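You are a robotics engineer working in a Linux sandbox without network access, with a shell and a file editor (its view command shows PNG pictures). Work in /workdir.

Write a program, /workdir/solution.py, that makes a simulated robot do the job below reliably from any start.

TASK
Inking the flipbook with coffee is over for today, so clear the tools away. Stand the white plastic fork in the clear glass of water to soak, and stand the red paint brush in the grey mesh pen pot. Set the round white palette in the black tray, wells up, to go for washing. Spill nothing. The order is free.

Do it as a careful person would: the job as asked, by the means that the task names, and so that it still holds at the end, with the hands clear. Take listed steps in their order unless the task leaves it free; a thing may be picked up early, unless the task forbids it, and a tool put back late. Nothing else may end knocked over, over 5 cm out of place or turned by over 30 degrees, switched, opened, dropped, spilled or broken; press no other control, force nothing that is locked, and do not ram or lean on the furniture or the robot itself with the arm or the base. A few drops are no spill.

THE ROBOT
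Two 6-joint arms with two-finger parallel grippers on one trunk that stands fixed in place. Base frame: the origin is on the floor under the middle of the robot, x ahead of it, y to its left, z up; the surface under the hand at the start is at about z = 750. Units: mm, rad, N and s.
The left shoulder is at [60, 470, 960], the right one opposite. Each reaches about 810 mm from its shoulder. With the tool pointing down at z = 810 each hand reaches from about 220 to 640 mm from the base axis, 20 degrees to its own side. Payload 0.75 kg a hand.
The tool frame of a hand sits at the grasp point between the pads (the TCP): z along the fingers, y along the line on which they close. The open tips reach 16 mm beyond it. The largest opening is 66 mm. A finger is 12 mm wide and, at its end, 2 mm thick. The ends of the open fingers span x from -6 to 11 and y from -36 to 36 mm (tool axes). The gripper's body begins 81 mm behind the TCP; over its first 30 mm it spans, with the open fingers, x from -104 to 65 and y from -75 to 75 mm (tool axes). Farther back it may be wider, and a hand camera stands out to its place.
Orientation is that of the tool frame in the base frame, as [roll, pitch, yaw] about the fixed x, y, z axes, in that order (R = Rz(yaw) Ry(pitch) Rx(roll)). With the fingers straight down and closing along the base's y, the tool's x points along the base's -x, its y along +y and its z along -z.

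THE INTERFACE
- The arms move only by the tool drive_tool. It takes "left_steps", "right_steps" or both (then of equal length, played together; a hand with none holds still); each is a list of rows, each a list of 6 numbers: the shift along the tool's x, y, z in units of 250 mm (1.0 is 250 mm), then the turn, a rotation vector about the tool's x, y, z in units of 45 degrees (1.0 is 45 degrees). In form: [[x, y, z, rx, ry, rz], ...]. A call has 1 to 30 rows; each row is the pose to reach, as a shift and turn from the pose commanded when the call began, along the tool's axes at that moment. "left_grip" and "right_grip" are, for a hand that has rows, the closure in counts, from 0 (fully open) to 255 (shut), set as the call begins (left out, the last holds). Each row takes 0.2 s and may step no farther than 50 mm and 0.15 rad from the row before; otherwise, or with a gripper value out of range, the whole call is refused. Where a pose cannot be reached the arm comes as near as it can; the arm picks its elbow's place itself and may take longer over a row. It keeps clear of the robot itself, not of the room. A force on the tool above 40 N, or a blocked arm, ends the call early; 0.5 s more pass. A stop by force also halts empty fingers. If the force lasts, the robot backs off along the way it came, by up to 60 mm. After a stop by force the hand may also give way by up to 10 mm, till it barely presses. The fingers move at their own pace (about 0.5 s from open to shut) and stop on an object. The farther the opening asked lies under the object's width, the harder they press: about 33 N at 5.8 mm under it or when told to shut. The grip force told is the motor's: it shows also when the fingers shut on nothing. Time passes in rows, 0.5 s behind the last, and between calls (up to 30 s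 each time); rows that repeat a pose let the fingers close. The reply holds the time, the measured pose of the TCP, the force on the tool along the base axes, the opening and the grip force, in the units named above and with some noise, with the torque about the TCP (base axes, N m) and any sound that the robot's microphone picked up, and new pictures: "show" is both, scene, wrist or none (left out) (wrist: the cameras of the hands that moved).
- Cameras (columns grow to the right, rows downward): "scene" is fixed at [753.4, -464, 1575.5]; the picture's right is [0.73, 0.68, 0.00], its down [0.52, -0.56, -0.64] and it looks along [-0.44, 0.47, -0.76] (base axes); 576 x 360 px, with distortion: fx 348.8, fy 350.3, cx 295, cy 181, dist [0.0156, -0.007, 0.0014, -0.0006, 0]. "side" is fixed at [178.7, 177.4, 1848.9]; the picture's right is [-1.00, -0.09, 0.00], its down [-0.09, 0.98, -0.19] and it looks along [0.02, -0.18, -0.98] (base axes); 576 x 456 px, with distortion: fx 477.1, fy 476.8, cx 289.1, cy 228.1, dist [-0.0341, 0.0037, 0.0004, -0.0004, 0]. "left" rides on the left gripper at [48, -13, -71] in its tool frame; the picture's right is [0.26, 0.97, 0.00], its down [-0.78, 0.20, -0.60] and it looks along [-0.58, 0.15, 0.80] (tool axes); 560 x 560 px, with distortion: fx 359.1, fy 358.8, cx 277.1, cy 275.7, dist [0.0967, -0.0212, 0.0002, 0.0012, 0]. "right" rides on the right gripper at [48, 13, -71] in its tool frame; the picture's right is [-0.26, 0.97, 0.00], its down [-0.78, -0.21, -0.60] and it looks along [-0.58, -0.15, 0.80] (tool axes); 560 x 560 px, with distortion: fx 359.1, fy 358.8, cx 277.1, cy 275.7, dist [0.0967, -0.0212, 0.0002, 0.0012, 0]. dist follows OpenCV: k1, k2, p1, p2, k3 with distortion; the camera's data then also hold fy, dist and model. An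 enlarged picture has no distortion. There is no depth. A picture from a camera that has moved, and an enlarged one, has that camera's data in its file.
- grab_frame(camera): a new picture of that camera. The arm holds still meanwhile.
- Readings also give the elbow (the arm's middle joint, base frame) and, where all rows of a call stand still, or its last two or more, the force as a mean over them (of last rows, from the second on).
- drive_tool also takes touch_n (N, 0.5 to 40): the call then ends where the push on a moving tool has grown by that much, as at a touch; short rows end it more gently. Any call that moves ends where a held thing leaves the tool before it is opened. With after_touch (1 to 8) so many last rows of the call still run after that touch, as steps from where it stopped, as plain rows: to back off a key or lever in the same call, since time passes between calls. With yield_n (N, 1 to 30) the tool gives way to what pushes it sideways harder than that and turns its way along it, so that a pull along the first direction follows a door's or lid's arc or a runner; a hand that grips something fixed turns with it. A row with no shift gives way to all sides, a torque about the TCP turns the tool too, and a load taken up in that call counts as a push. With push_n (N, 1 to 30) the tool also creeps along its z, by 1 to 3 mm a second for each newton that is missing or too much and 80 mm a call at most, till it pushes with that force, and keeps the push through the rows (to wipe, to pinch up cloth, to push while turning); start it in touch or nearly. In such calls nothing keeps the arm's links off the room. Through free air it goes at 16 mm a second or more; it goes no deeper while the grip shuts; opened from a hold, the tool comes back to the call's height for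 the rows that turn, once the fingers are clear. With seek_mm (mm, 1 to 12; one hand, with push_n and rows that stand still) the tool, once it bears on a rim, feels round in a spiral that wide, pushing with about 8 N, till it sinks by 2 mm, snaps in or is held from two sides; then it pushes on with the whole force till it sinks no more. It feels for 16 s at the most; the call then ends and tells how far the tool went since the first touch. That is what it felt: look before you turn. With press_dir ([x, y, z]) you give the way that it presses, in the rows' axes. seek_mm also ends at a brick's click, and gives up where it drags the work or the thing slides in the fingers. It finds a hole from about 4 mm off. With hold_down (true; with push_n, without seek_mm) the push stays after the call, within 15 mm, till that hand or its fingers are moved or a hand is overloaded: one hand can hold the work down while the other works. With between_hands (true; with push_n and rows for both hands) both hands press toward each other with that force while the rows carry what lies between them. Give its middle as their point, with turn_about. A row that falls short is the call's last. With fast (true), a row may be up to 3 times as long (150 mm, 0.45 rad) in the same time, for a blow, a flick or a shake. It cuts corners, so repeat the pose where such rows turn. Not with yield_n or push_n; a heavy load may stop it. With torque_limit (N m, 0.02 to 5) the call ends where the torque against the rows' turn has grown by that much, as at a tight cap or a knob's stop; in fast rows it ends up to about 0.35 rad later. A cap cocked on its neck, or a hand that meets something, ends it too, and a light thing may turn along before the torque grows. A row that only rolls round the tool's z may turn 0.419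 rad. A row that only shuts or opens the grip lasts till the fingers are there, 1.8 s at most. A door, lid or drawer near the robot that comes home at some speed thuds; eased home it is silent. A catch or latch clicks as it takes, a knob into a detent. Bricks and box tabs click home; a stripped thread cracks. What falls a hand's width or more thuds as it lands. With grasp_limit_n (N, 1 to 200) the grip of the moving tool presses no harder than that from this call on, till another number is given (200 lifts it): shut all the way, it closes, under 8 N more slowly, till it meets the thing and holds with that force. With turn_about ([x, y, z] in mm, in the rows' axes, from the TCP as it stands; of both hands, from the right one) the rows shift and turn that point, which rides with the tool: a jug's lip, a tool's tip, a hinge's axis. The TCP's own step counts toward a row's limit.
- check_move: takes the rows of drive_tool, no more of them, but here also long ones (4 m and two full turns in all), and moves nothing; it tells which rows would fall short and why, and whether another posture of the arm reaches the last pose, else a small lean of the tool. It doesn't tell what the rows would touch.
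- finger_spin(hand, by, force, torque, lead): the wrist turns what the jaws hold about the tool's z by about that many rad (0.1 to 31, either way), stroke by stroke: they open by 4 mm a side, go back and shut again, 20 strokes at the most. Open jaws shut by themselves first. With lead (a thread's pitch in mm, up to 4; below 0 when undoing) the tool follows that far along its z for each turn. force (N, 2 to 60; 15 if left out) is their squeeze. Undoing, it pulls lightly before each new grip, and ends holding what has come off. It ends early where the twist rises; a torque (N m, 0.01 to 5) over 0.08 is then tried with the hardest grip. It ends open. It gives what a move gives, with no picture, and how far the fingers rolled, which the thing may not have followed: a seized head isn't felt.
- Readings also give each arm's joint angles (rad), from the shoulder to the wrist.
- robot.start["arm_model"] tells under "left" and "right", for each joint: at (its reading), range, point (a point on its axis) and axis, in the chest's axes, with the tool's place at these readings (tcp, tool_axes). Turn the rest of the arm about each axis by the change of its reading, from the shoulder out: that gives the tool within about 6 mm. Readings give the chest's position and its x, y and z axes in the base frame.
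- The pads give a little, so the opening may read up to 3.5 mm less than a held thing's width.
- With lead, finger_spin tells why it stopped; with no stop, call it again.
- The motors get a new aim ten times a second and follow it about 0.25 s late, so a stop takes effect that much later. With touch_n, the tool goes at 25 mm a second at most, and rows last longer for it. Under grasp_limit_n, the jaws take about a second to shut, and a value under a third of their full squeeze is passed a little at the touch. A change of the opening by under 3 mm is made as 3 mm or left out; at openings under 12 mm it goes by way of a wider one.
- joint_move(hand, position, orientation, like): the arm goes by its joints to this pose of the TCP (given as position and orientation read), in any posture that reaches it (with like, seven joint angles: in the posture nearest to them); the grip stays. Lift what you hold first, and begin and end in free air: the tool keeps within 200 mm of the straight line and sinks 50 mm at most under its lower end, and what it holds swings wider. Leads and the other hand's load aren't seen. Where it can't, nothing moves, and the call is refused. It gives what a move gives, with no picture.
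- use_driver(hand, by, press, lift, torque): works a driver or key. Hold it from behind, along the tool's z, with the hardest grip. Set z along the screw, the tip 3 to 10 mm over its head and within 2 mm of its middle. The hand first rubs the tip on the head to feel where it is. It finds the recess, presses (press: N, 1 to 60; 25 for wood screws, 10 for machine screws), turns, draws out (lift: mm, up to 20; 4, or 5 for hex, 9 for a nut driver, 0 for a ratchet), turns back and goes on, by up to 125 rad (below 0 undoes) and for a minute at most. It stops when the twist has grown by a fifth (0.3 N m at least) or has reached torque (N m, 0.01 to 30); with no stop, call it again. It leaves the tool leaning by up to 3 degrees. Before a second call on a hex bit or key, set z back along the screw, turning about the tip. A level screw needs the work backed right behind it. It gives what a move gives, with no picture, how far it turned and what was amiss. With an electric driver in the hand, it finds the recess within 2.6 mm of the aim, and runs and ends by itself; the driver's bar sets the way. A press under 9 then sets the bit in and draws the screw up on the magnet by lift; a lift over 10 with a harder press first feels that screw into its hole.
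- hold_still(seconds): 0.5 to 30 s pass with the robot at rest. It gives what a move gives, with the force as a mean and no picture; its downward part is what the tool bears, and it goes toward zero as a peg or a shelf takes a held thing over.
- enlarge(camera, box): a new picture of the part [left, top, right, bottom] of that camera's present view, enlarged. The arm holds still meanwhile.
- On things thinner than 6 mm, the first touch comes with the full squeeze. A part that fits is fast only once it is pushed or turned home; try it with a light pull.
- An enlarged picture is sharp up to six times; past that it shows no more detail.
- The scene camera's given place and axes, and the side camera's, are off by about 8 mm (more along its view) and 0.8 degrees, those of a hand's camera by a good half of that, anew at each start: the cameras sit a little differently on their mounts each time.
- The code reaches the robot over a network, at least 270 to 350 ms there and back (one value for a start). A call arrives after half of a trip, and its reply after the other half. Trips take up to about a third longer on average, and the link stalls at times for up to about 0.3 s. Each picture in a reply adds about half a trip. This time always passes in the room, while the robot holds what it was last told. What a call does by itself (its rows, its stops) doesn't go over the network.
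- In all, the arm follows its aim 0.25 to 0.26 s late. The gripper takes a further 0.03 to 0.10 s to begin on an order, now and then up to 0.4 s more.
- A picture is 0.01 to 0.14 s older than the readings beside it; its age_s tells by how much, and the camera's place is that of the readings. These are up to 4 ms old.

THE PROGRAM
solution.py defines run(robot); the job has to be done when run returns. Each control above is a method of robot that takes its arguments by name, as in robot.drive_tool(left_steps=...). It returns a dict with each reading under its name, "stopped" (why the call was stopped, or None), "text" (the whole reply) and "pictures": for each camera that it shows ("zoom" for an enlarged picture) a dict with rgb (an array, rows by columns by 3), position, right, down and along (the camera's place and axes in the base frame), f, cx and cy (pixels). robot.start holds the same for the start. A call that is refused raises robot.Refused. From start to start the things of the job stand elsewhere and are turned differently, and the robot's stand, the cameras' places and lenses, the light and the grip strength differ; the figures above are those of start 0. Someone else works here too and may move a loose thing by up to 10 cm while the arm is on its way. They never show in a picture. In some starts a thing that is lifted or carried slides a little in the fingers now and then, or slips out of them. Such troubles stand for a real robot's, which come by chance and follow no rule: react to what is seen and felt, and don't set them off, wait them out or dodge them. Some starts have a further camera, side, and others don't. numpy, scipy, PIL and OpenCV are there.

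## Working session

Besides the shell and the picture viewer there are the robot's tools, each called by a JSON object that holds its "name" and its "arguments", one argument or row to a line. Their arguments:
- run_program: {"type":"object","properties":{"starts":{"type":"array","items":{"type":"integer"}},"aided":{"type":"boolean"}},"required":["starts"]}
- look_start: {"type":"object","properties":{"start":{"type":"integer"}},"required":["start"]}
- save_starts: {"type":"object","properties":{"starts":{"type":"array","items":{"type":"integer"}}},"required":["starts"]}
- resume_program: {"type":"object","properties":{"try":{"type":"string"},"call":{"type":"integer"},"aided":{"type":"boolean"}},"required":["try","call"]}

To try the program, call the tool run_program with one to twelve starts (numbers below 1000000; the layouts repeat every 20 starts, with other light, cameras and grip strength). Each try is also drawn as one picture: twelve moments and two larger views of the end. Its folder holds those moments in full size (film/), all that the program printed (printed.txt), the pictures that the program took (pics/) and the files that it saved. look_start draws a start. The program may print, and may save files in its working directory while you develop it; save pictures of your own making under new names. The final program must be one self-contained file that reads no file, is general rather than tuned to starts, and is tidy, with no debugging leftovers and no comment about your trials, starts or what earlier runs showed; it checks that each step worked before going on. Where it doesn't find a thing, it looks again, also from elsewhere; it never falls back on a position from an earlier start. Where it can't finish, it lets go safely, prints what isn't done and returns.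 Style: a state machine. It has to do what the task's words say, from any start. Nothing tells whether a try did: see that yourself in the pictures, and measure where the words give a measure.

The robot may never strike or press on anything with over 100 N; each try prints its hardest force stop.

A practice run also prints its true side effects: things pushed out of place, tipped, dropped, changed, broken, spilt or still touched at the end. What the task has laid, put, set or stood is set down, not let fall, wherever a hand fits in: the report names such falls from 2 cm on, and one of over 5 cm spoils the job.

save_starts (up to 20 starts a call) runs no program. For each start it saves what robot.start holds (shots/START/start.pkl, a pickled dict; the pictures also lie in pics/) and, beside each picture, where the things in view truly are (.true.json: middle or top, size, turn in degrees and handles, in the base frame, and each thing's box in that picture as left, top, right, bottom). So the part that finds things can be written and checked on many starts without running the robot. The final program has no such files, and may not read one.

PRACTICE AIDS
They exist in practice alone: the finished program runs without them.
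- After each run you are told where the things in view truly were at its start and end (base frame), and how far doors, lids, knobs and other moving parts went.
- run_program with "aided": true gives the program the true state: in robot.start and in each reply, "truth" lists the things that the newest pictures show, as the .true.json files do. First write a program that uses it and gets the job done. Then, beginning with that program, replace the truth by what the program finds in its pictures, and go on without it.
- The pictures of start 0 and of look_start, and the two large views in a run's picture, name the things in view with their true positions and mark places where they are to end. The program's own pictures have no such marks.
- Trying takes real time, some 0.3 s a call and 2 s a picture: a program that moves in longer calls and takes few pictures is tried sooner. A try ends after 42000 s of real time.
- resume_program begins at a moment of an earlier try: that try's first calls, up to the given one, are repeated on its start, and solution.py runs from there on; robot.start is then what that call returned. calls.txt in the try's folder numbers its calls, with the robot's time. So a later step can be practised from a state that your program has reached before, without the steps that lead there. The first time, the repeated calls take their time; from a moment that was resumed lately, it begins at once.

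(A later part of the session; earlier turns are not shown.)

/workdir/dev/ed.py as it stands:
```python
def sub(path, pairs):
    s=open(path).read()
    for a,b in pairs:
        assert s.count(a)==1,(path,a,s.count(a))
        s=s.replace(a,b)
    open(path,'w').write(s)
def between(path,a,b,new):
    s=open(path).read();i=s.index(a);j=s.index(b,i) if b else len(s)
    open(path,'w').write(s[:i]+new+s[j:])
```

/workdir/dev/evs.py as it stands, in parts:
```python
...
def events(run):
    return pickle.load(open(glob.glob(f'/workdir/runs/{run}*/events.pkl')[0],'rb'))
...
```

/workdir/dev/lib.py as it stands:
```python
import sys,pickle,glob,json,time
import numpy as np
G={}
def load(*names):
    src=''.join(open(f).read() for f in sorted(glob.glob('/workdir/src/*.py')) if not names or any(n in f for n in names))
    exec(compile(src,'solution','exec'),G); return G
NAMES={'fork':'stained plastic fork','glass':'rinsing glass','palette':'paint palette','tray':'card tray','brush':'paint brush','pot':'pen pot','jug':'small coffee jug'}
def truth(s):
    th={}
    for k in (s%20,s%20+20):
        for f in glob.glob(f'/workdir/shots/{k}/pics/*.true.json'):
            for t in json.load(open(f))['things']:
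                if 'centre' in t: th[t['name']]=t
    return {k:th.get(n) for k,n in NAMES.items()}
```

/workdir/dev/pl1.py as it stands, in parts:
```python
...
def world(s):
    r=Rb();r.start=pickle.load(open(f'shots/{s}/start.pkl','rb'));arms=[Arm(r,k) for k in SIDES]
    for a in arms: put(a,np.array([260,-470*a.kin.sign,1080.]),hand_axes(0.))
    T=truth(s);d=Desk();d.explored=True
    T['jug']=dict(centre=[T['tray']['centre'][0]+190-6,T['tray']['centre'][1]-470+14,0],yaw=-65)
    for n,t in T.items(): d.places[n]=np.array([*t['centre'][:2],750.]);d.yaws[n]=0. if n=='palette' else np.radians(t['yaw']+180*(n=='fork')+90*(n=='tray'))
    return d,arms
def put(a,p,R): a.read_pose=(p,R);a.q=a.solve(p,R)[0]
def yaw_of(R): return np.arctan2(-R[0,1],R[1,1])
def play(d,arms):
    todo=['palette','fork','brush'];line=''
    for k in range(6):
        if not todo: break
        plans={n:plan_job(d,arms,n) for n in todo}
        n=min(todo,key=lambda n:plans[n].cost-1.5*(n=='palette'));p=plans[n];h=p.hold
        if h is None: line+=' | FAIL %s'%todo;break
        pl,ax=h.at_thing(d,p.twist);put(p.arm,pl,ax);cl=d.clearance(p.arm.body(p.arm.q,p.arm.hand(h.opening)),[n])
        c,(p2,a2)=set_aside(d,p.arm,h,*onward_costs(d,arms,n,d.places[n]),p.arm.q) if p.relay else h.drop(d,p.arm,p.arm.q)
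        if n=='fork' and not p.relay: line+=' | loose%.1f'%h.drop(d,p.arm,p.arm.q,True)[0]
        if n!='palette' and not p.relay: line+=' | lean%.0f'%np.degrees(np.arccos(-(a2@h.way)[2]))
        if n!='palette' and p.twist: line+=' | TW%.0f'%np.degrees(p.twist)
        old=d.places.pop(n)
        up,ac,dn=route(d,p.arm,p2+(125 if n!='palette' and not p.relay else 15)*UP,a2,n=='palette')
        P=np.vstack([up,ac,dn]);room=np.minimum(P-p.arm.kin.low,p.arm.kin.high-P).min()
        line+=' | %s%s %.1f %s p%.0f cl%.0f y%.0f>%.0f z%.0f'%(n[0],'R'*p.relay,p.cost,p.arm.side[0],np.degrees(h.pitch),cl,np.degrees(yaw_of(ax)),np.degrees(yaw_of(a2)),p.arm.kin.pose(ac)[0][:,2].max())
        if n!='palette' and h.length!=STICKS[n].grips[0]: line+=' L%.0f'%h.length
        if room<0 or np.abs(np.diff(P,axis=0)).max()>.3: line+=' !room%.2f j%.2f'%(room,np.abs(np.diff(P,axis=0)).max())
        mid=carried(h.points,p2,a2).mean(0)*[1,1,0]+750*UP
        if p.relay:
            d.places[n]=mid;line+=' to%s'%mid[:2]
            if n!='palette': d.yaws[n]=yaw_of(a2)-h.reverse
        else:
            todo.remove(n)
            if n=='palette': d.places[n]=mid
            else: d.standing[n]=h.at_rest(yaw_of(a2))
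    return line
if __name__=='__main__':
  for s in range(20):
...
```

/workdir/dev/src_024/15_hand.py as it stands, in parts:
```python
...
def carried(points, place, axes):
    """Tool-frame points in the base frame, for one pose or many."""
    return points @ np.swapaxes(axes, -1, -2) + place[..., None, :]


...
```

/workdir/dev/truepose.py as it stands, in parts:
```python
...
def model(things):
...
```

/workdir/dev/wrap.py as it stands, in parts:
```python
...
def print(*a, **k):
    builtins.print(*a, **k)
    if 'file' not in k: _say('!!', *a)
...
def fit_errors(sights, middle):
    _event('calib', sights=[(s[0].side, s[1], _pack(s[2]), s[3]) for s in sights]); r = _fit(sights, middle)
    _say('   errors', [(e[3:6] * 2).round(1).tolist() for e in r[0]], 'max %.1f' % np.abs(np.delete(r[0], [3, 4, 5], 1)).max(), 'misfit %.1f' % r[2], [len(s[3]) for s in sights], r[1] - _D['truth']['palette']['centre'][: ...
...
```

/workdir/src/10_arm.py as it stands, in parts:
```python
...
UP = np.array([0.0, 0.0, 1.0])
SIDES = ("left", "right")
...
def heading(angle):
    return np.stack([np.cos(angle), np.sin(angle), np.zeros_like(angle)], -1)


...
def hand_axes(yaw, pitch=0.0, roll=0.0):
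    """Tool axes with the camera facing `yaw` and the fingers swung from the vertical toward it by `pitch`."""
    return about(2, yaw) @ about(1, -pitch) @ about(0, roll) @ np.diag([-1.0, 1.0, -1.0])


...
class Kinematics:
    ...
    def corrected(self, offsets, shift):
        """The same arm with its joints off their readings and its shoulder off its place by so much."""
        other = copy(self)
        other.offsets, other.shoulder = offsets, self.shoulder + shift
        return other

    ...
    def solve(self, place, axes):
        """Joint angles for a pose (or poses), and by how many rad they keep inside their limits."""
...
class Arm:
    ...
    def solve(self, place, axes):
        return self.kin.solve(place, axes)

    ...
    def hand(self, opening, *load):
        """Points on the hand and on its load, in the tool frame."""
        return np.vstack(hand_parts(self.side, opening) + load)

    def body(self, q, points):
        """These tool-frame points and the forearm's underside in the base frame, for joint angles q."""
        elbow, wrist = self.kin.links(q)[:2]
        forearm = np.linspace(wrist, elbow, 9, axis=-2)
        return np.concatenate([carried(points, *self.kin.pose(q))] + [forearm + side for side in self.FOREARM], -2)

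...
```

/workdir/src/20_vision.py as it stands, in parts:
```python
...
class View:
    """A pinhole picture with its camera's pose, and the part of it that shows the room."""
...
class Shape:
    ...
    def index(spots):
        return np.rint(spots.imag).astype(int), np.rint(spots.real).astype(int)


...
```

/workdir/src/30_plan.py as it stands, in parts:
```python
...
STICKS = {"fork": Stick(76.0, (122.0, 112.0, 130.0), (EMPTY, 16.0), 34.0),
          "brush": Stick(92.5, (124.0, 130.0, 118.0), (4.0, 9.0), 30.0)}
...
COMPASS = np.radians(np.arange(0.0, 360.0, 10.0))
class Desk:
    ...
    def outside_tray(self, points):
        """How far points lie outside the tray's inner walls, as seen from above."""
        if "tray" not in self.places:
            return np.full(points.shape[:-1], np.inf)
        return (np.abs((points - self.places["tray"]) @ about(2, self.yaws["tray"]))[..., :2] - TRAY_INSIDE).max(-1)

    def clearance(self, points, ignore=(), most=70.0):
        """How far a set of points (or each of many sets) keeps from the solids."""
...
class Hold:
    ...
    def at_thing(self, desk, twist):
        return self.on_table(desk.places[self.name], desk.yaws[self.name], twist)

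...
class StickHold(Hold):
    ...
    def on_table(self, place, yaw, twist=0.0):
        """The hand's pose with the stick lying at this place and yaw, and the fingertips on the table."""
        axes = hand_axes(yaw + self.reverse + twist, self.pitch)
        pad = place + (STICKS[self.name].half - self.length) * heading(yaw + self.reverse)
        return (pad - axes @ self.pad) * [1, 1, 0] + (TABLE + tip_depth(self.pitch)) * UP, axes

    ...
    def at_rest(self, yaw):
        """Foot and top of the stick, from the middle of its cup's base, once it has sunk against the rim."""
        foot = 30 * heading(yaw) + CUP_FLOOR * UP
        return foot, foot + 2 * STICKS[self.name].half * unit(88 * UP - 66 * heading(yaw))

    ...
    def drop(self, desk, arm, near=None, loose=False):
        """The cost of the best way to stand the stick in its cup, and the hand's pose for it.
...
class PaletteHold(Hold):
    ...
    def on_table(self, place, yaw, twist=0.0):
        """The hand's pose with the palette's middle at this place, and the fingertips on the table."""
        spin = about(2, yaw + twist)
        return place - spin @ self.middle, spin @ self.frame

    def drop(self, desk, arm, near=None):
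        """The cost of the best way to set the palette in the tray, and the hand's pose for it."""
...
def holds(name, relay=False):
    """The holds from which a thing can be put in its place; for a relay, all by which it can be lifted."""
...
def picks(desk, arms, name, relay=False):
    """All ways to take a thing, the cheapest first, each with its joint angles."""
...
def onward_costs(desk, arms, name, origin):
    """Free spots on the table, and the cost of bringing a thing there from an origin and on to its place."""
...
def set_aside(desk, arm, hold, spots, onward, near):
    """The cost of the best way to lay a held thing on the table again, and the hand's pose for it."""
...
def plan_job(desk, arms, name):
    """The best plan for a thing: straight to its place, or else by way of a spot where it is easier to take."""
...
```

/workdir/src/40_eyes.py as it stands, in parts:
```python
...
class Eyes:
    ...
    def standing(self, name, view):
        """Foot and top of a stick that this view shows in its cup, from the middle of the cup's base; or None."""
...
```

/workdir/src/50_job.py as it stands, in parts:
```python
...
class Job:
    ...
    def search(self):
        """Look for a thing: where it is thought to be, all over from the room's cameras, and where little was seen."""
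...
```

View /workdir/runs/027_start210/film.png

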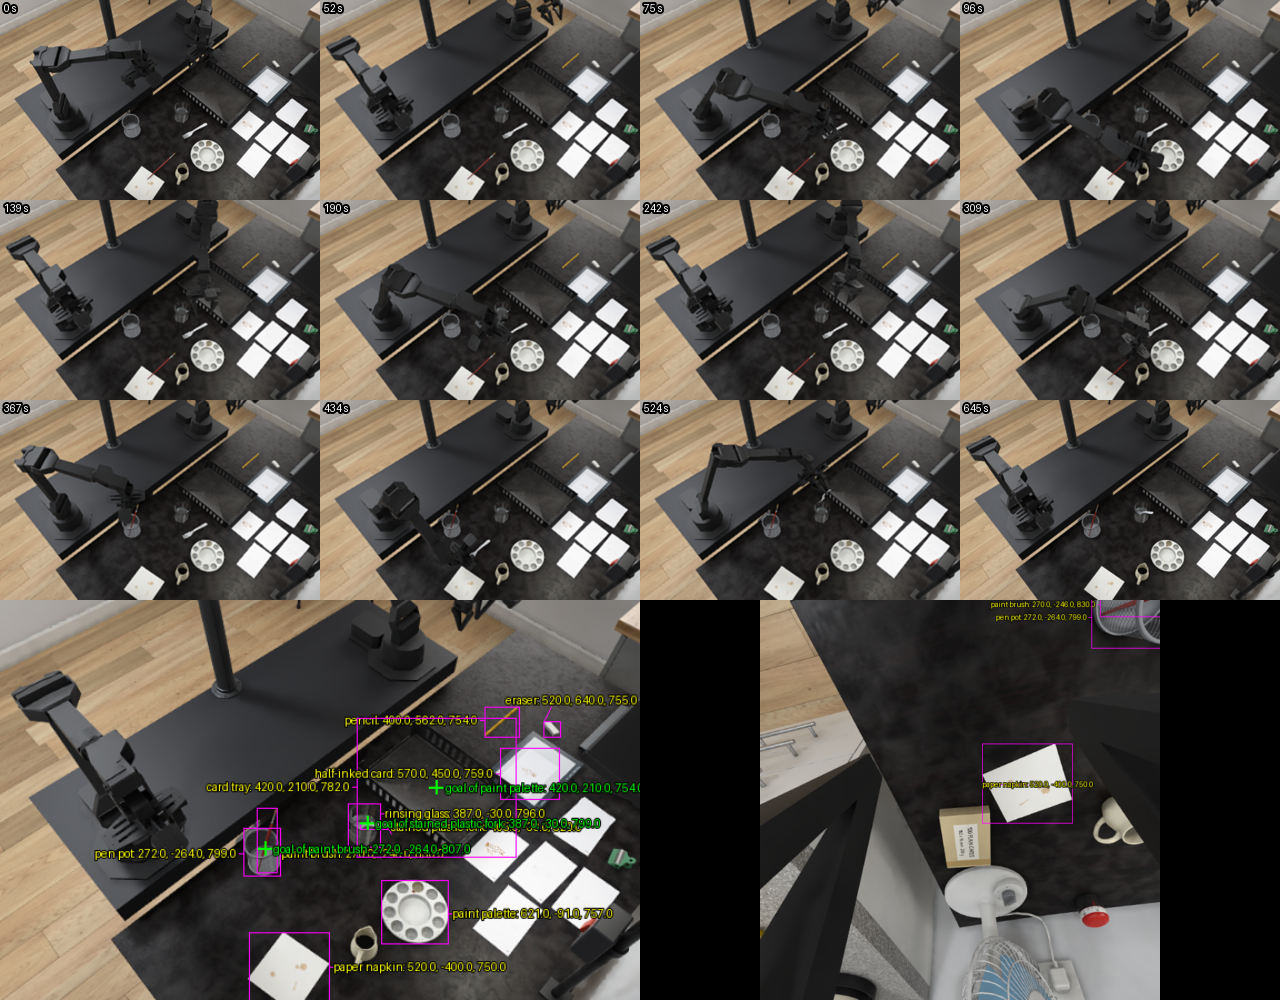

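```bash
cd /workdir && cat > dev/rp1.py <<'EOF'
from lib import *
import pl1
from pl1 import *
def restore(run, s, k=-1):
    ev=pickle.load(open(f'runs/{run}_start{s}/events.pkl','rb'))
    d,arms=world(s%20)
    c=[e for e in ev if e['kind']=='calib'][-1]
    sights=[(arms[SIDES.index(x[0])],x[1],View(*x[2]),x[3]) for x in c['sights']]
    err,mid,mis=fit_errors(sights,c['places']['palette'][:2])
    for a,own in zip(arms,err): a.kin=corrected(a.model,sights[0][2],own)[0]
    ups=[e for e in ev if e['kind']=='update']
    e=ups[k]; d.places,d.yaws,d.standing=dict(e['places']),dict(e['yaws']),dict(e['standing'])
    return d,arms,ups
if __name__=='__main__':
    d,arms,ups=restore('027',210,-2)
    print(d.places,d.standing)
    for label in ('as is','no standing'):
        if label!='as is': d.standing={}
        print(label)
        ways=picks(d,arms,'palette')
        spots,onward=onward_costs(d,arms,'palette',d.places['palette'])
        print(' spots',len(spots),'best onward',onward.min(),(onward<20).sum(), spots[onward[:,0]<20][:,:2].tolist())
        for p,q in ways[:12]:
            print('  %.1f %s pitch %.0f twist %.0f drop %.1f aside %.1f'%(p.cost,p.arm.side,np.degrees(p.hold.pitch),np.degrees(p.twist),p.hold.drop(d,p.arm,q)[0],set_aside(d,p.arm,p.hold,spots,onward,q)[0]))
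EOF
python dev/rp1.py
```

```text
{'palette': array([618., -94., 750.]), 'pot': array([ 266., -268.,  750.]), 'jug': array([ 600., -251.,  750.]), 'glass': array([379., -31., 750.]), 'tray': array([421., 208., 750.])} {'brush': (array([  9., -18.,   8.]), array([-12.,  66., 171.])), 'fork': (array([-34.,  -2.,   8.]), array([ 56.,   4., 130.]))}
as is
 spots 53 best onward 25.056568542494922 0 []
  1.1 right pitch -28 twist 240 drop inf aside 25.4
  1.2 right pitch 30 twist 70 drop inf aside 25.4
  1.2 right pitch 37 twist 60 drop inf aside 25.4
  1.9 right pitch 37 twist 340 drop inf aside 25.4
  2.1 right pitch -28 twist 250 drop inf aside 25.4
  2.2 right pitch 30 twist 70 drop inf aside 25.4
  2.2 right pitch -20 twist 250 drop inf aside 25.4
  2.2 right pitch 22 twist 80 drop inf aside 25.4
  2.3 right pitch -28 twist 170 drop inf aside 25.4
  2.4 right pitch 37 twist 70 drop inf aside 25.4
  2.5 right pitch -28 twist 160 drop inf aside 25.4
  2.5 right pitch -28 twist 240 drop inf aside 25.5
no standing
 spots 60 best onward 2.688092087149789 3 [[270.0, -134.0], [270.0, -106.0], [298.0, -134.0]]
  1.1 right pitch -28 twist 240 drop inf aside 4.2
  1.2 right pitch 30 twist 60 drop inf aside 4.3
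  1.2 right pitch 37 twist 60 drop inf aside 4.5
  1.9 right pitch 37 twist 340 drop inf aside 4.5
  2.1 right pitch -28 twist 250 drop inf aside 4.2
  2.2 right pitch 30 twist 70 drop inf aside 4.4
  2.2 right pitch -20 twist 250 drop inf aside 4.2
  2.2 right pitch 22 twist 80 drop inf aside 4.3
  2.3 right pitch -28 twist 170 drop inf aside 4.5
  2.4 right pitch 37 twist 70 drop inf aside 4.5
  2.4 right pitch -20 twist 150 drop inf aside 4.3
  2.5 right pitch -28 twist 160 drop inf aside 4.4
```

```bash
cd /workdir && cat > dev/rp2.py <<'EOF'
from rp1 import *
d,arms,ups=restore('027',210,-2)
spots,onward=onward_costs(d,arms,'palette',d.places['palette'])
print([tuple(s[:2].astype(int).tolist()) for s in spots if s[1]>-140])
for arm in arms:
  print(arm.side, arm.kin.hand)
  for h in holds('palette')[:16]:
    drop=h.drop(d,arm)[0]
    line='  p%.0f s%+.0f drop %.1f'%(np.degrees(h.pitch),np.sign(h.middle[1]),drop)
    if arm.side=='left':
      for sp in ([522,-22,750.],[522,-50,750.],[550,-22,750.],[550,-3,750.],[515,-3,750.]):
        pl,ax=h.on_table(np.array(sp),COMPASS); q,room=arm.solve(pl,ax); ok=room>0
        cl=d.clearance(arm.body(q,arm.hand(h.opening,h.points)),['palette'])
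        line+=' | room %.2f n%d cl %.0f'%(room.max(),ok.sum(),cl[ok].max(initial=-99))
    print(line)
EOF
python dev/rp2.py
```

```text
[(466, -134), (494, -134), (522, -134), (522, -106), (550, -134), (550, -106), (550, -78), (550, -50), (550, -22), (578, -134), (578, -106), (578, -78), (578, -50), (578, -22), (606, -106), (606, -78), (606, -50), (606, -22), (634, -134), (634, -106), (634, -78), (634, -50), (634, -22), (634, 6)]
left 199.7188774252449
  p22 s-1 drop 0.0 | room -0.05 n0 cl -99 | room -0.24 n0 cl -99 | room -0.22 n0 cl -99 | room -0.09 n0 cl -99 | room 0.05 n5 cl -10
  p22 s+1 drop 0.1 | room -0.05 n0 cl -99 | room -0.24 n0 cl -99 | room -0.22 n0 cl -99 | room -0.09 n0 cl -99 | room 0.05 n5 cl -10
  p-20 s-1 drop 0.1 | room -0.04 n0 cl -99 | room -0.22 n0 cl -99 | room -0.20 n0 cl -99 | room -0.07 n0 cl -99 | room 0.05 n5 cl -10
  p-20 s+1 drop 0.1 | room -0.04 n0 cl -99 | room -0.22 n0 cl -99 | room -0.20 n0 cl -99 | room -0.07 n0 cl -99 | room 0.06 n5 cl -10
  p30 s-1 drop 0.0 | room 0.04 n4 cl -8 | room -0.06 n0 cl -99 | room -0.05 n0 cl -99 | room 0.01 n2 cl -2 | room 0.11 n8 cl -10
  p30 s+1 drop 0.2 | room 0.04 n4 cl -15 | room -0.06 n0 cl -99 | room -0.05 n0 cl -99 | room 0.01 n2 cl -12 | room 0.11 n8 cl -10
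  p37 s-1 drop 0.0 | room 0.09 n6 cl -8 | room 0.01 n2 cl -8 | room 0.02 n3 cl -3 | room 0.07 n5 cl 1 | room 0.15 n9 cl -10
  p37 s+1 drop 0.3 | room 0.09 n6 cl -8 | room 0.01 n2 cl -23 | room 0.02 n3 cl -16 | room 0.07 n5 cl -2 | room 0.15 n8 cl -10
  p12 s-1 drop 0.0 | room -0.27 n0 cl -99 | room -0.48 n0 cl -99 | room -0.46 n0 cl -99 | room -0.33 n0 cl -99 | room -0.08 n0 cl -99
  p12 s+1 drop 0.1 | room -0.27 n0 cl -99 | room -0.48 n0 cl -99 | room -0.47 n0 cl -99 | room -0.33 n0 cl -99 | room -0.09 n0 cl -99
  p0 s-1 drop 0.0 | room -0.39 n0 cl -99 | room -0.60 n0 cl -99 | room -0.58 n0 cl -99 | room -0.45 n0 cl -99 | room -0.20 n0 cl -99
  p0 s+1 drop 0.0 | room -0.39 n0 cl -99 | room -0.60 n0 cl -99 | room -0.58 n0 cl -99 | room -0.45 n0 cl -99 | room -0.20 n0 cl -99
  p-12 s-1 drop 0.1 | room -0.21 n0 cl -99 | room -0.42 n0 cl -99 | room -0.41 n0 cl -99 | room -0.27 n0 cl -99 | room -0.03 n0 cl -99
  p-12 s+1 drop 0.1 | room -0.21 n0 cl -99 | room -0.42 n0 cl -99 | room -0.41 n0 cl -99 | room -0.27 n0 cl -99 | room -0.03 n0 cl -99
  p-28 s-1 drop 0.2 | room 0.05 n4 cl -15 | room -0.05 n0 cl -99 | room -0.05 n0 cl -99 | room 0.02 n3 cl -6 | room 0.12 n7 cl -10
  p-28 s+1 drop 0.1 | room 0.05 n4 cl -8 | room -0.05 n0 cl -99 | room -0.04 n0 cl -99 | room 0.02 n3 cl 1 | room 0.12 n7 cl -10
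right 199.70891317114516
  p22 s-1 drop inf
  p22 s+1 drop inf
  p-20 s-1 drop inf
  p-20 s+1 drop inf
  p30 s-1 drop inf
  p30 s+1 drop inf
  p37 s-1 drop inf
  p37 s+1 drop inf
  p12 s-1 drop inf
  p12 s+1 drop inf
  p0 s-1 drop inf
  p0 s+1 drop inf
  p-12 s-1 drop inf
  p-12 s+1 drop inf
  p-28 s-1 drop inf
  p-28 s+1 drop inf
```

```bash
cd /workdir && python - <<'EOF'
import glob,re,numpy as np
for f in sorted(glob.glob('runs/02[0-7]_*/log.txt')):
    state=''
    for l in open(f):
        m=re.search(r'#\d+ ([A-Z_]{4,})',l)
        if m and m.group(1)!='TRUTH': state=m.group(1)+l[m.end():].rstrip()[:9]
        m=re.search(r'TRUTH (\w+) \[(.*?)\] @(\d+) -> \[(.*?)\]',l)
        if m and state.split()[0] in ('APPROACH','CALIBRATE','SURVEY','SEARCH') or m and m.group(1) in ('glass','pot','tray','jug'):
            a=np.array(eval(m.group(2)));b=np.array(eval(m.group(4)))
            if abs(a[2]-b[2])<3 and np.linalg.norm(a-b)>20: print(f[5:18],state,m.group(1),a[:2],(b-a)[:2])
EOF
python dev/pl1.py
```

```text
020_start46/l APPROACH brush ri brush [ 453. -104.] [-32.  75.]
020_start53/l APPROACH fork lef fork [431. -28.] [-78. -16.]
021_start42/l APPROACH brush ri brush [450. -31.] [ 2. 78.]
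021_start52/l APPROACH palette  palette [605. -53.] [-91.   8.]
021_start54/l APPROACH fork rig fork [381. -45.] [ 22. -45.]
022_start64/l APPROACH fork rig fork [ 430. -126.] [-35.  81.]
022_start65/l APPROACH palette  palette [624. 172.] [ -5. -43.]
022_start70/l APPROACH fork rig fork [490. -34.] [-54. -28.]
022_start74/l APPROACH fork rig fork [381. -45.] [-50.  39.]
023_start73/l APPROACH palette  palette [443. -19.] [ 43. -46.]
023_start92/l APPROACH palette  palette [605. -53.] [-45. -28.]
023_start94/l APPROACH palette  palette [573. -37.] [-36.  29.]
024_start203/ APPROACH fork rig fork [428. -76.] [-83.  41.]
024_start215/ APPROACH fork lef fork [404.  80.] [-36.  41.]
025_start33/l APPROACH brush ri brush [ 389. -246.] [53. 31.]
025_start5/lo APPROACH palette  palette [624. 172.] [  4. -60.]
026_start5/lo APPROACH fork lef fork [480. 187.] [-49. -59.]
026_start8/lo APPROACH brush ri brush [ 393. -239.] [45. 32.]
027_start204/ APPROACH fork rig fork [ 430. -126.] [-13.  77.]
027_start213/ APPROACH brush ri brush [ 389. -246.] [-29. -47.]
 0  | loose0.7 | lean18 | f 0.9 r p20 cl22 y86>-160 z1004 | lean18 | b 2.6 r p12 cl5 y-81>-30 z1004 | pR 4.7 r p-28 cl39 y-110>-90 z804 to[494. -22.] | p 1.7 l p30 cl27 y-50>-120 z869 6.1s
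 1  | p 2.9 r p37 cl34 y60>70 z869 | lean18 | b 2.0 r p12 cl9 y-0>-30 z1010 L130 | loose0.5 | lean18 | f 2.1 r p4 cl14 y-79>-50 z1007 L130 0.6s
 2  | p 2.2 l p37 cl25 y-50>-70 z869 | lean18 | b 0.8 r p20 cl42 y89>130 z1006 | loose1.1 | lean18 | f 1.6 l p4 cl20 y-89>90 z1000 0.6s
 3  | loose0.6 | lean18 | f 0.7 r p12 cl36 y84>-160 z1002 | lean18 | b 1.4 r p4 cl16 y-114>-50 z1002 | p 3.9 l p30 cl9 y-10>50 z912 0.7s
 4  | loose0.6 | lean18 | f 1.7 r p20 cl9 y90>180 z1004 | lean18 | b 1.8 r p20 cl11 y-90>-30 z1012 L130 | pR 5.3 r p-20 cl28 y180>-170 z805 to[522. -22.] | p 2.5 l p-28 cl13 y80>-40 z864 4.8s
 5  | p 1.1 l p22 cl26 y-80>-80 z869 | loose1.2 | lean18 | f 1.5 l p4 cl14 y-70>-140 z1000 | lean18 | b 1.7 r p4 cl27 y-63>-40 z1002 0.9s
 6  | p 2.3 l p37 cl21 y-60>-70 z869 | lean18 | b 1.8 r p4 cl35 y-102>-30 z1002 | loose0.8 | lean18 | f 3.1 r p36 cl22 y94>-70 z1017 L130 0.4s
 7  | lean18 | b 0.9 r p20 cl34 y-83>-20 z1006 | pR 4.7 r p-28 cl47 y-110>-100 z804 to[550.   6.] | p 1.7 l p30 cl37 y-70>-90 z869 | loose0.5 | lean18 | TW8 | f 4.3 r p36 cl12 y93>180 z1017 L130 3.7s
 8  | p 2.1 l p30 cl24 y-70>-90 z869 | lean18 | b 0.9 r p20 cl33 y172>150 z1006 | loose1.0 | lean18 | f 1.5 l p12 cl13 y-79>30 z1002 0.6s
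 9  | p 2.1 l p30 cl18 y-60>-90 z869 | loose1.2 | lean18 | f 1.7 l p12 cl11 y-87>40 z1002 | lean18 | b 2.1 r p4 cl11 y-127>-40 z1002 0.8s
10  | lean18 | b 1.7 r p20 cl13 y-89>-40 z1012 L130 | fR 3.9 r p36 cl23 y79>100 z849 L115 to[ 438. -246.] | loose0.6 | lean18 | f 0.7 r p12 cl54 y-80>-70 z1002 | pR 6.5 r p-28 cl48 y-120>20 z884 to[ 270. -106.] | p 0.7 l p0 cl27 y-170>-110 z926 8.6s
11  | p 2.0 l p30 cl30 y-60>-90 z869 | lean18 | b 1.3 r p28 cl23 y8>130 z1009 | loose1.0 | lean18 | f 1.5 l p4 cl16 y-91>50 z1000 0.7s
12  | loose0.5 | lean18 | f 0.7 r p20 cl54 y86>170 z1004 | lean18 | b 0.7 r p12 cl70 y-72>-30 z1004 | pR 5.1 r p-28 cl70 y-110>-50 z804 to[466. -22.] | p 1.0 l p-12 cl24 y80>120 z866 4.8s
13  | lean18 | b 1.2 r p4 cl35 y180>-40 z1002 | loose1.2 | lean18 | f 1.7 l p12 cl14 y-59>80 z1002 | pR 5.0 r p37 cl62 y60>120 z809 to[466. -22.] | p 1.0 l p-12 cl30 y80>70 z866 4.8s
14  | loose0.5 | lean18 | f 1.4 r p12 cl15 y95>-30 z1010 L130 | lean18 | b 2.4 r p20 cl9 y-97>140 z1012 L130 | pR 4.0 r p-28 cl63 y-110>-60 z804 to[438. -22.] | p 0.8 l p-12 cl30 y80>70 z866 4.3s
15  | p 1.6 l p30 cl42 y-70>-90 z869 | lean18 | b 0.9 r p12 cl31 y-102>-40 z1004 | loose1.2 | lean18 | f 1.4 l p4 cl17 y38>20 z1000 0.8s
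16  | p 1.9 l p37 cl39 y-60>-70 z869 | lean18 | b 1.6 r p4 cl56 y-128>-80 z1002 | loose2.1 | lean18 | f 3.0 l p-4 cl19 y84>20 z998 0.8s
17  | p 1.5 r p-20 cl56 y-120>-80 z865 | loose0.7 | lean18 | f 0.9 r p20 cl22 y88>160 z1004 | lean18 | b 1.0 r p20 cl26 y-91>-40 z1006 0.9s
18  | p 1.0 l p22 cl38 y-60>-80 z869 | lean18 | b 1.4 r p4 cl47 y174>-40 z1002 | fR 6.6 l p24 cl7 y-58>30 z889 L45 to[270. 174.] | loose0.5 | lean18 | f 0.8 l p12 cl24 y-150>180 z1002 2.7s
19  | p 2.0 l p30 cl29 y-60>-90 z869 | lean18 | b 1.1 r p12 cl19 y-91>-30 z1004 | loose0.5 | lean18 | f 1.7 r p20 cl11 y87>-160 z1012 L130 0.9s
```

```bash
cd /workdir && cp -r src dev/src_027 && cat > dev/mc1.py <<'EOF'
"""usage: mc1.py first count [layouts]  -- offline play with errors and moved things"""
from lib import *
import pl1
from pl1 import *
def old_next(d,arms,names):
    plans={n:plan_job(d,arms,n) for n in names}
    n=min(names,key=lambda n:plans[n].cost-1.5*isinstance(plans[n].hold,PaletteHold)); return n,plans[n]
nxt=G.get('next_plan',old_next)
def outline(d,n):
    if n=='palette': return d.places[n]+np.vstack([80*heading(COMPASS),40*heading(COMPASS)])
    return d.places[n]+np.linspace(-1,1,13)[:,None]*STICKS[n].half*heading(d.yaws[n])
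def shove(d,n,rng):
    old=d.places[n]
    for _ in range(40):
        d.places[n]=old+rng.uniform(40,100)*heading(rng.uniform(0,7))
        P=outline(d,n)
        if d.clearance(P,[n])>12 and d.outside_tray(P).min()>0 and d.places[n][0]<old[0]+25: return
    d.places[n]=old
def trial(s,seed):
    rng=np.random.default_rng(seed*100+s); d,arms=world(s)
    for a in arms: a.kin=a.model.corrected(rng.normal(size=6)*np.radians([.3,.3,.3,2,1,1.8]),rng.normal(size=3)*3.5)
    for n in d.places: d.places[n]=d.places[n]+np.r_[rng.normal(size=2)*2.5,0]
    d.places['jug']=d.places['jug']+np.r_[rng.normal(size=2)*3,0]
    todo=['fork','brush','palette'];line='';moves=rng.random()<.4;worst=0;t=time.time()
    for k in range(9):
        if not todo: return True,worst,line,time.time()-t
        n,p=nxt(d,arms,todo);h=p.hold
        if h is None: return False,25,line+' FAIL %s'%todo,time.time()-t
        if moves and rng.random()<.6: moves=False;shove(d,n,rng);line+=' (%s->%s)'%(n[0],d.places[n][:2]);continue
        pl,ax=h.at_thing(d,p.twist);put(p.arm,pl,ax);old=d.places.pop(n)
        c,pose=set_aside(d,p.arm,h,*onward_costs(d,arms,n,old),p.arm.q) if p.relay else h.drop(d,p.arm,p.arm.q)
        p2,a2=pose;worst=max(worst,p.cost)
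        line+=' | %s%s %.1f%s'%(n[0],'R'*bool(p.relay),p.cost,p.arm.side[0])
        mid=carried(h.points,p2,a2).mean(0)*[1,1,0]+750*UP
        if p.relay:
            d.places[n]=mid+np.r_[rng.normal(size=2)*3,0];line+='%s'%mid[:2]
            if n!='palette': d.yaws[n]=yaw_of(a2)-h.reverse
        else:
            todo.remove(n)
            if n=='palette': d.places[n]=mid
            else: d.standing[n]=h.at_rest(yaw_of(a2)+rng.normal()*.25)
        put(p.arm,np.array([260,-470*p.arm.kin.sign,1080.]),hand_axes(0.))
    return False,25,line+' LOOP',time.time()-t
if __name__=='__main__':
    first,count=map(int,sys.argv[1:3]);layouts=list(map(int,sys.argv[3:])) or range(20)
    for seed in range(first,first+count):
        for s in layouts:
            ok,worst,line,t=trial(s,seed);print('%s %2d %2d %.1f'%('ok ' if ok else 'BAD',s,seed,worst),line,'%.0fs'%t,flush=True)
EOF
export OMP_NUM_THREADS=1 OPENBLAS_NUM_THREADS=1
(python dev/mc1.py 0 6 > /tmp/mc_a0.txt 2>&1 & python dev/mc1.py 6 6 > /tmp/mc_a1.txt 2>&1; wait); cat /tmp/mc_a?.txt | cut -c1-3 | sort | uniq -c; cat /tmp/mc_a?.txt | awk '$4>8' | sort -k2,2n | cut -c1-170
```

```text
     10 BAD
    230 ok 
ok   4  7 8.2  | f 1.5r | b 1.6r | pR 8.2r[494. -22.] | p 2.9l 4s
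BAD  6  2 25.0  (p->[615.   9.]) | b 1.8r | f 4.4r FAIL ['palette'] 3s
BAD  6  8 25.0  (p->[658. -10.]) | b 1.9r | f 4.6r FAIL ['palette'] 3s
BAD  6  9 25.0  (p->[623.  -4.]) | b 2.0r | fR 3.7l[410.  62.] | f 1.0l FAIL ['palette'] 8s
BAD  6 10 25.0  (p->[640. -14.]) | b 1.8r | f 3.1r FAIL ['palette'] 4s
BAD 10  3 25.0  | b 1.7r (f->[441. -60.]) | fR 3.7r[ 438. -246.] | f 0.7r FAIL ['palette'] 9s
BAD 10  7 25.0  | b 1.7r | fR 3.9r[ 438. -218.] (f->[ 374. -200.]) | f 1.2r FAIL ['palette'] 8s
ok  10  5 9.7  | b 1.7r | fR 3.9r[ 438. -218.] | f 0.7r | pR 9.7r[ 354. -162.] | p 3.6l 8s
ok  10  8 8.1  | b 1.7r | fR 3.9r[ 438. -218.] | f 0.7r | pR 8.1r[ 270. -106.] | p 0.6l 8s
BAD 15  0 25.0  (p->[614.   9.]) | b 0.9r | f 1.2l FAIL ['palette'] 3s
BAD 15  1 25.0  (p->[598.   3.]) | b 1.0r | f 1.3l FAIL ['palette'] 4s
BAD 15  8 25.0  (p->[619. -21.]) | b 1.0r | f 1.9l FAIL ['palette'] 4s
BAD 18  0 25.0  | p 1.1l | b 1.4r FAIL ['fork'] 1s
ok  18  6 8.2  | p 1.1l | b 1.4r | fR 8.2l[354. 202.] | f 0.8l 2s
```

```bash
cd /workdir && ls dev/mc1.py dev/src_027 && diff -rq src dev/src_027
python - <<'EOF'
import sys; sys.path.insert(0,'dev')
from ed import *
sub('dev/mc1.py',[("        if h is None: return False,25,line+' FAIL %s'%todo,time.time()-t\n","        if h is None: LAST[:]=d,arms,todo; return False,25,line+' FAIL %s'%todo,time.time()-t\n"),("def trial(s,seed):","LAST=[]\ndef trial(s,seed):")])
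EOF
cat > dev/mc2.py <<'EOF'
from mc1 import *
for s,seed in [(6,2),(6,8),(6,9),(15,0),(15,1),(15,8),(18,0)]:
    r=trial(s,seed)
    if r[0]: print(s,seed,'ok');continue
    d,arms,todo=LAST;n=todo[0]
    print(s,seed,n,{k:v[:2].round().tolist() for k,v in d.places.items()})
    ways=picks(d,arms,n,True)
    spots,onward=onward_costs(d,arms,n,d.places[n])
    print('  picks',len(ways),'spots',len(spots),'good',(onward.min(1)<20).sum())
    for p,q in ways[:3]:
        print('   %.1f %s pitch %.0f twist %.0f aside %.1f'%(p.cost,p.arm.side,np.degrees(p.hold.pitch),np.degrees(p.twist),set_aside(d,p.arm,p.hold,spots,onward,q)[0]))
    for arm in arms:
        best=[]
        for h in holds(n,True):
            pl,ax=h.at_thing(d,h.TWISTS);q,room=arm.solve(pl,ax);cl=d.clearance(arm.body(q,arm.hand(h.opening)),[n])
            up=arm.solve(pl+35*UP,ax)[1]
            for i in range(len(q)): best.append((min(room[i]*100,cl[i]-1,up[i]*100+8),room[i]*100,cl[i],up[i]*100,np.degrees(h.pitch),np.degrees(h.TWISTS[i])))
        best.sort(reverse=True);print('  ',arm.side,np.array(best[:2]).tolist().__repr__()[:0],np.round(best[:3]).tolist())
EOF
OMP_NUM_THREADS=1 python dev/mc2.py
```

```text
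dev/mc1.py

dev/src_027:
10_arm.py
15_hand.py
20_vision.py
30_plan.py
40_eyes.py
50_job.py
6 2 palette {'glass': [237.0, 107.0], 'palette': [615.0, 9.0], 'tray': [418.0, 311.0], 'pot': [236.0, -37.0], 'jug': [606.0, -145.0]}
  picks 0 spots 149 good 69
   left  [[-4.0, -4.0, 70.0, 2.0, 37.0, 290.0], [-4.0, -4.0, 24.0, 2.0, 37.0, 350.0], [-5.0, -5.0, 34.0, 2.0, 37.0, 0.0]]
   right  [[-9.0, -9.0, 44.0, -3.0, 37.0, 70.0], [-10.0, -9.0, -9.0, -3.0, 37.0, 10.0], [-10.0, -10.0, 40.0, -4.0, 37.0, 80.0]]
6 8 palette {'glass': [234.0, 107.0], 'palette': [658.0, -10.0], 'tray': [421.0, 306.0], 'pot': [236.0, -34.0], 'jug': [600.0, -148.0]}
  picks 0 spots 146 good 69
   left  [[-37.0, -37.0, 70.0, -37.0, 37.0, 290.0], [-38.0, -38.0, 30.0, -37.0, 37.0, 350.0], [-39.0, -39.0, 39.0, -38.0, 37.0, 0.0]]
   right  [[-30.0, -30.0, -21.0, -28.0, 37.0, 0.0], [-30.0, -30.0, -20.0, -28.0, 37.0, 10.0], [-30.0, -30.0, 26.0, -27.0, 37.0, 70.0]]
6 9 palette {'glass': [232.0, 110.0], 'palette': [623.0, -4.0], 'tray': [422.0, 315.0], 'pot': [240.0, -34.0], 'jug': [610.0, -147.0]}
  picks 0 spots 150 good 71
   left  [[-12.0, -12.0, 70.0, -10.0, 37.0, 290.0], [-12.0, -12.0, 40.0, -10.0, 37.0, 350.0], [-13.0, -13.0, 51.0, -11.0, 37.0, 0.0]]
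   right  [[-12.0, -12.0, 35.0, -9.0, 37.0, 70.0], [-14.0, -14.0, 32.0, -11.0, 37.0, 80.0], [-14.0, -13.0, -13.0, -11.0, 37.0, 0.0]]
15 0 palette {'glass': [242.0, 85.0], 'palette': [614.0, 9.0], 'tray': [374.0, 308.0], 'pot': [265.0, -179.0], 'jug': [556.0, -146.0]}
  picks 0 spots 120 good 65
   left  [[-8.0, -8.0, 70.0, -2.0, 37.0, 290.0], [-8.0, -8.0, 28.0, -2.0, 37.0, 350.0], [-9.0, -9.0, 31.0, -3.0, 37.0, 0.0]]
   right  [[-9.0, -9.0, 44.0, -3.0, 37.0, 70.0], [-10.0, -10.0, 33.0, -4.0, 37.0, 80.0], [-11.0, -11.0, -1.0, -6.0, 37.0, 20.0]]
15 1 palette {'glass': [244.0, 88.0], 'palette': [598.0, 3.0], 'tray': [370.0, 310.0], 'pot': [267.0, -172.0], 'jug': [555.0, -141.0]}
  picks 0 spots 120 good 65
   left  [[-1.0, -1.0, 30.0, 6.0, 37.0, 350.0], [-1.0, -1.0, 70.0, 6.0, 37.0, 290.0], [-1.0, -1.0, 70.0, 5.0, 37.0, 280.0]]
   right  [[-2.0, -2.0, 36.0, 4.0, 37.0, 70.0], [-3.0, -3.0, 24.0, 4.0, 37.0, 80.0], [-4.0, -4.0, 39.0, 2.0, 37.0, 60.0]]
15 8 palette {'glass': [248.0, 91.0], 'palette': [619.0, -21.0], 'tray': [372.0, 306.0], 'pot': [265.0, -173.0], 'jug': [553.0, -144.0]}
  picks 0 spots 117 good 65
   left  [[-19.0, -19.0, 51.0, -18.0, 37.0, 350.0], [-19.0, -19.0, 53.0, -18.0, 37.0, 290.0], [-20.0, -20.0, 69.0, -19.0, 37.0, 280.0]]
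   right  [[-5.0, -5.0, 14.0, 1.0, 37.0, 70.0], [-6.0, -6.0, 1.0, 0.0, 37.0, 80.0], [-7.0, -7.0, 26.0, -0.0, 37.0, 60.0]]
18 0 fork {'fork': [495.0, 28.0], 'glass': [390.0, 72.0], 'tray': [420.0, 410.0], 'pot': [277.0, -80.0], 'jug': [603.0, -43.0], 'palette': [470.0, 410.0]}
  picks 0 spots 207 good 199
   left  [[-0.0, 1.0, 1.0, 7.0, 24.0, 8.0], [-0.0, -0.0, 7.0, 6.0, 24.0, 0.0], [-1.0, 7.0, 0.0, 13.0, 24.0, -8.0]]
   right  [[-20.0, -20.0, -17.0, -16.0, -36.0, -15.0], [-20.0, -20.0, -11.0, -18.0, 36.0, -15.0], [-21.0, -21.0, -17.0, -18.0, -36.0, -15.0]]
```

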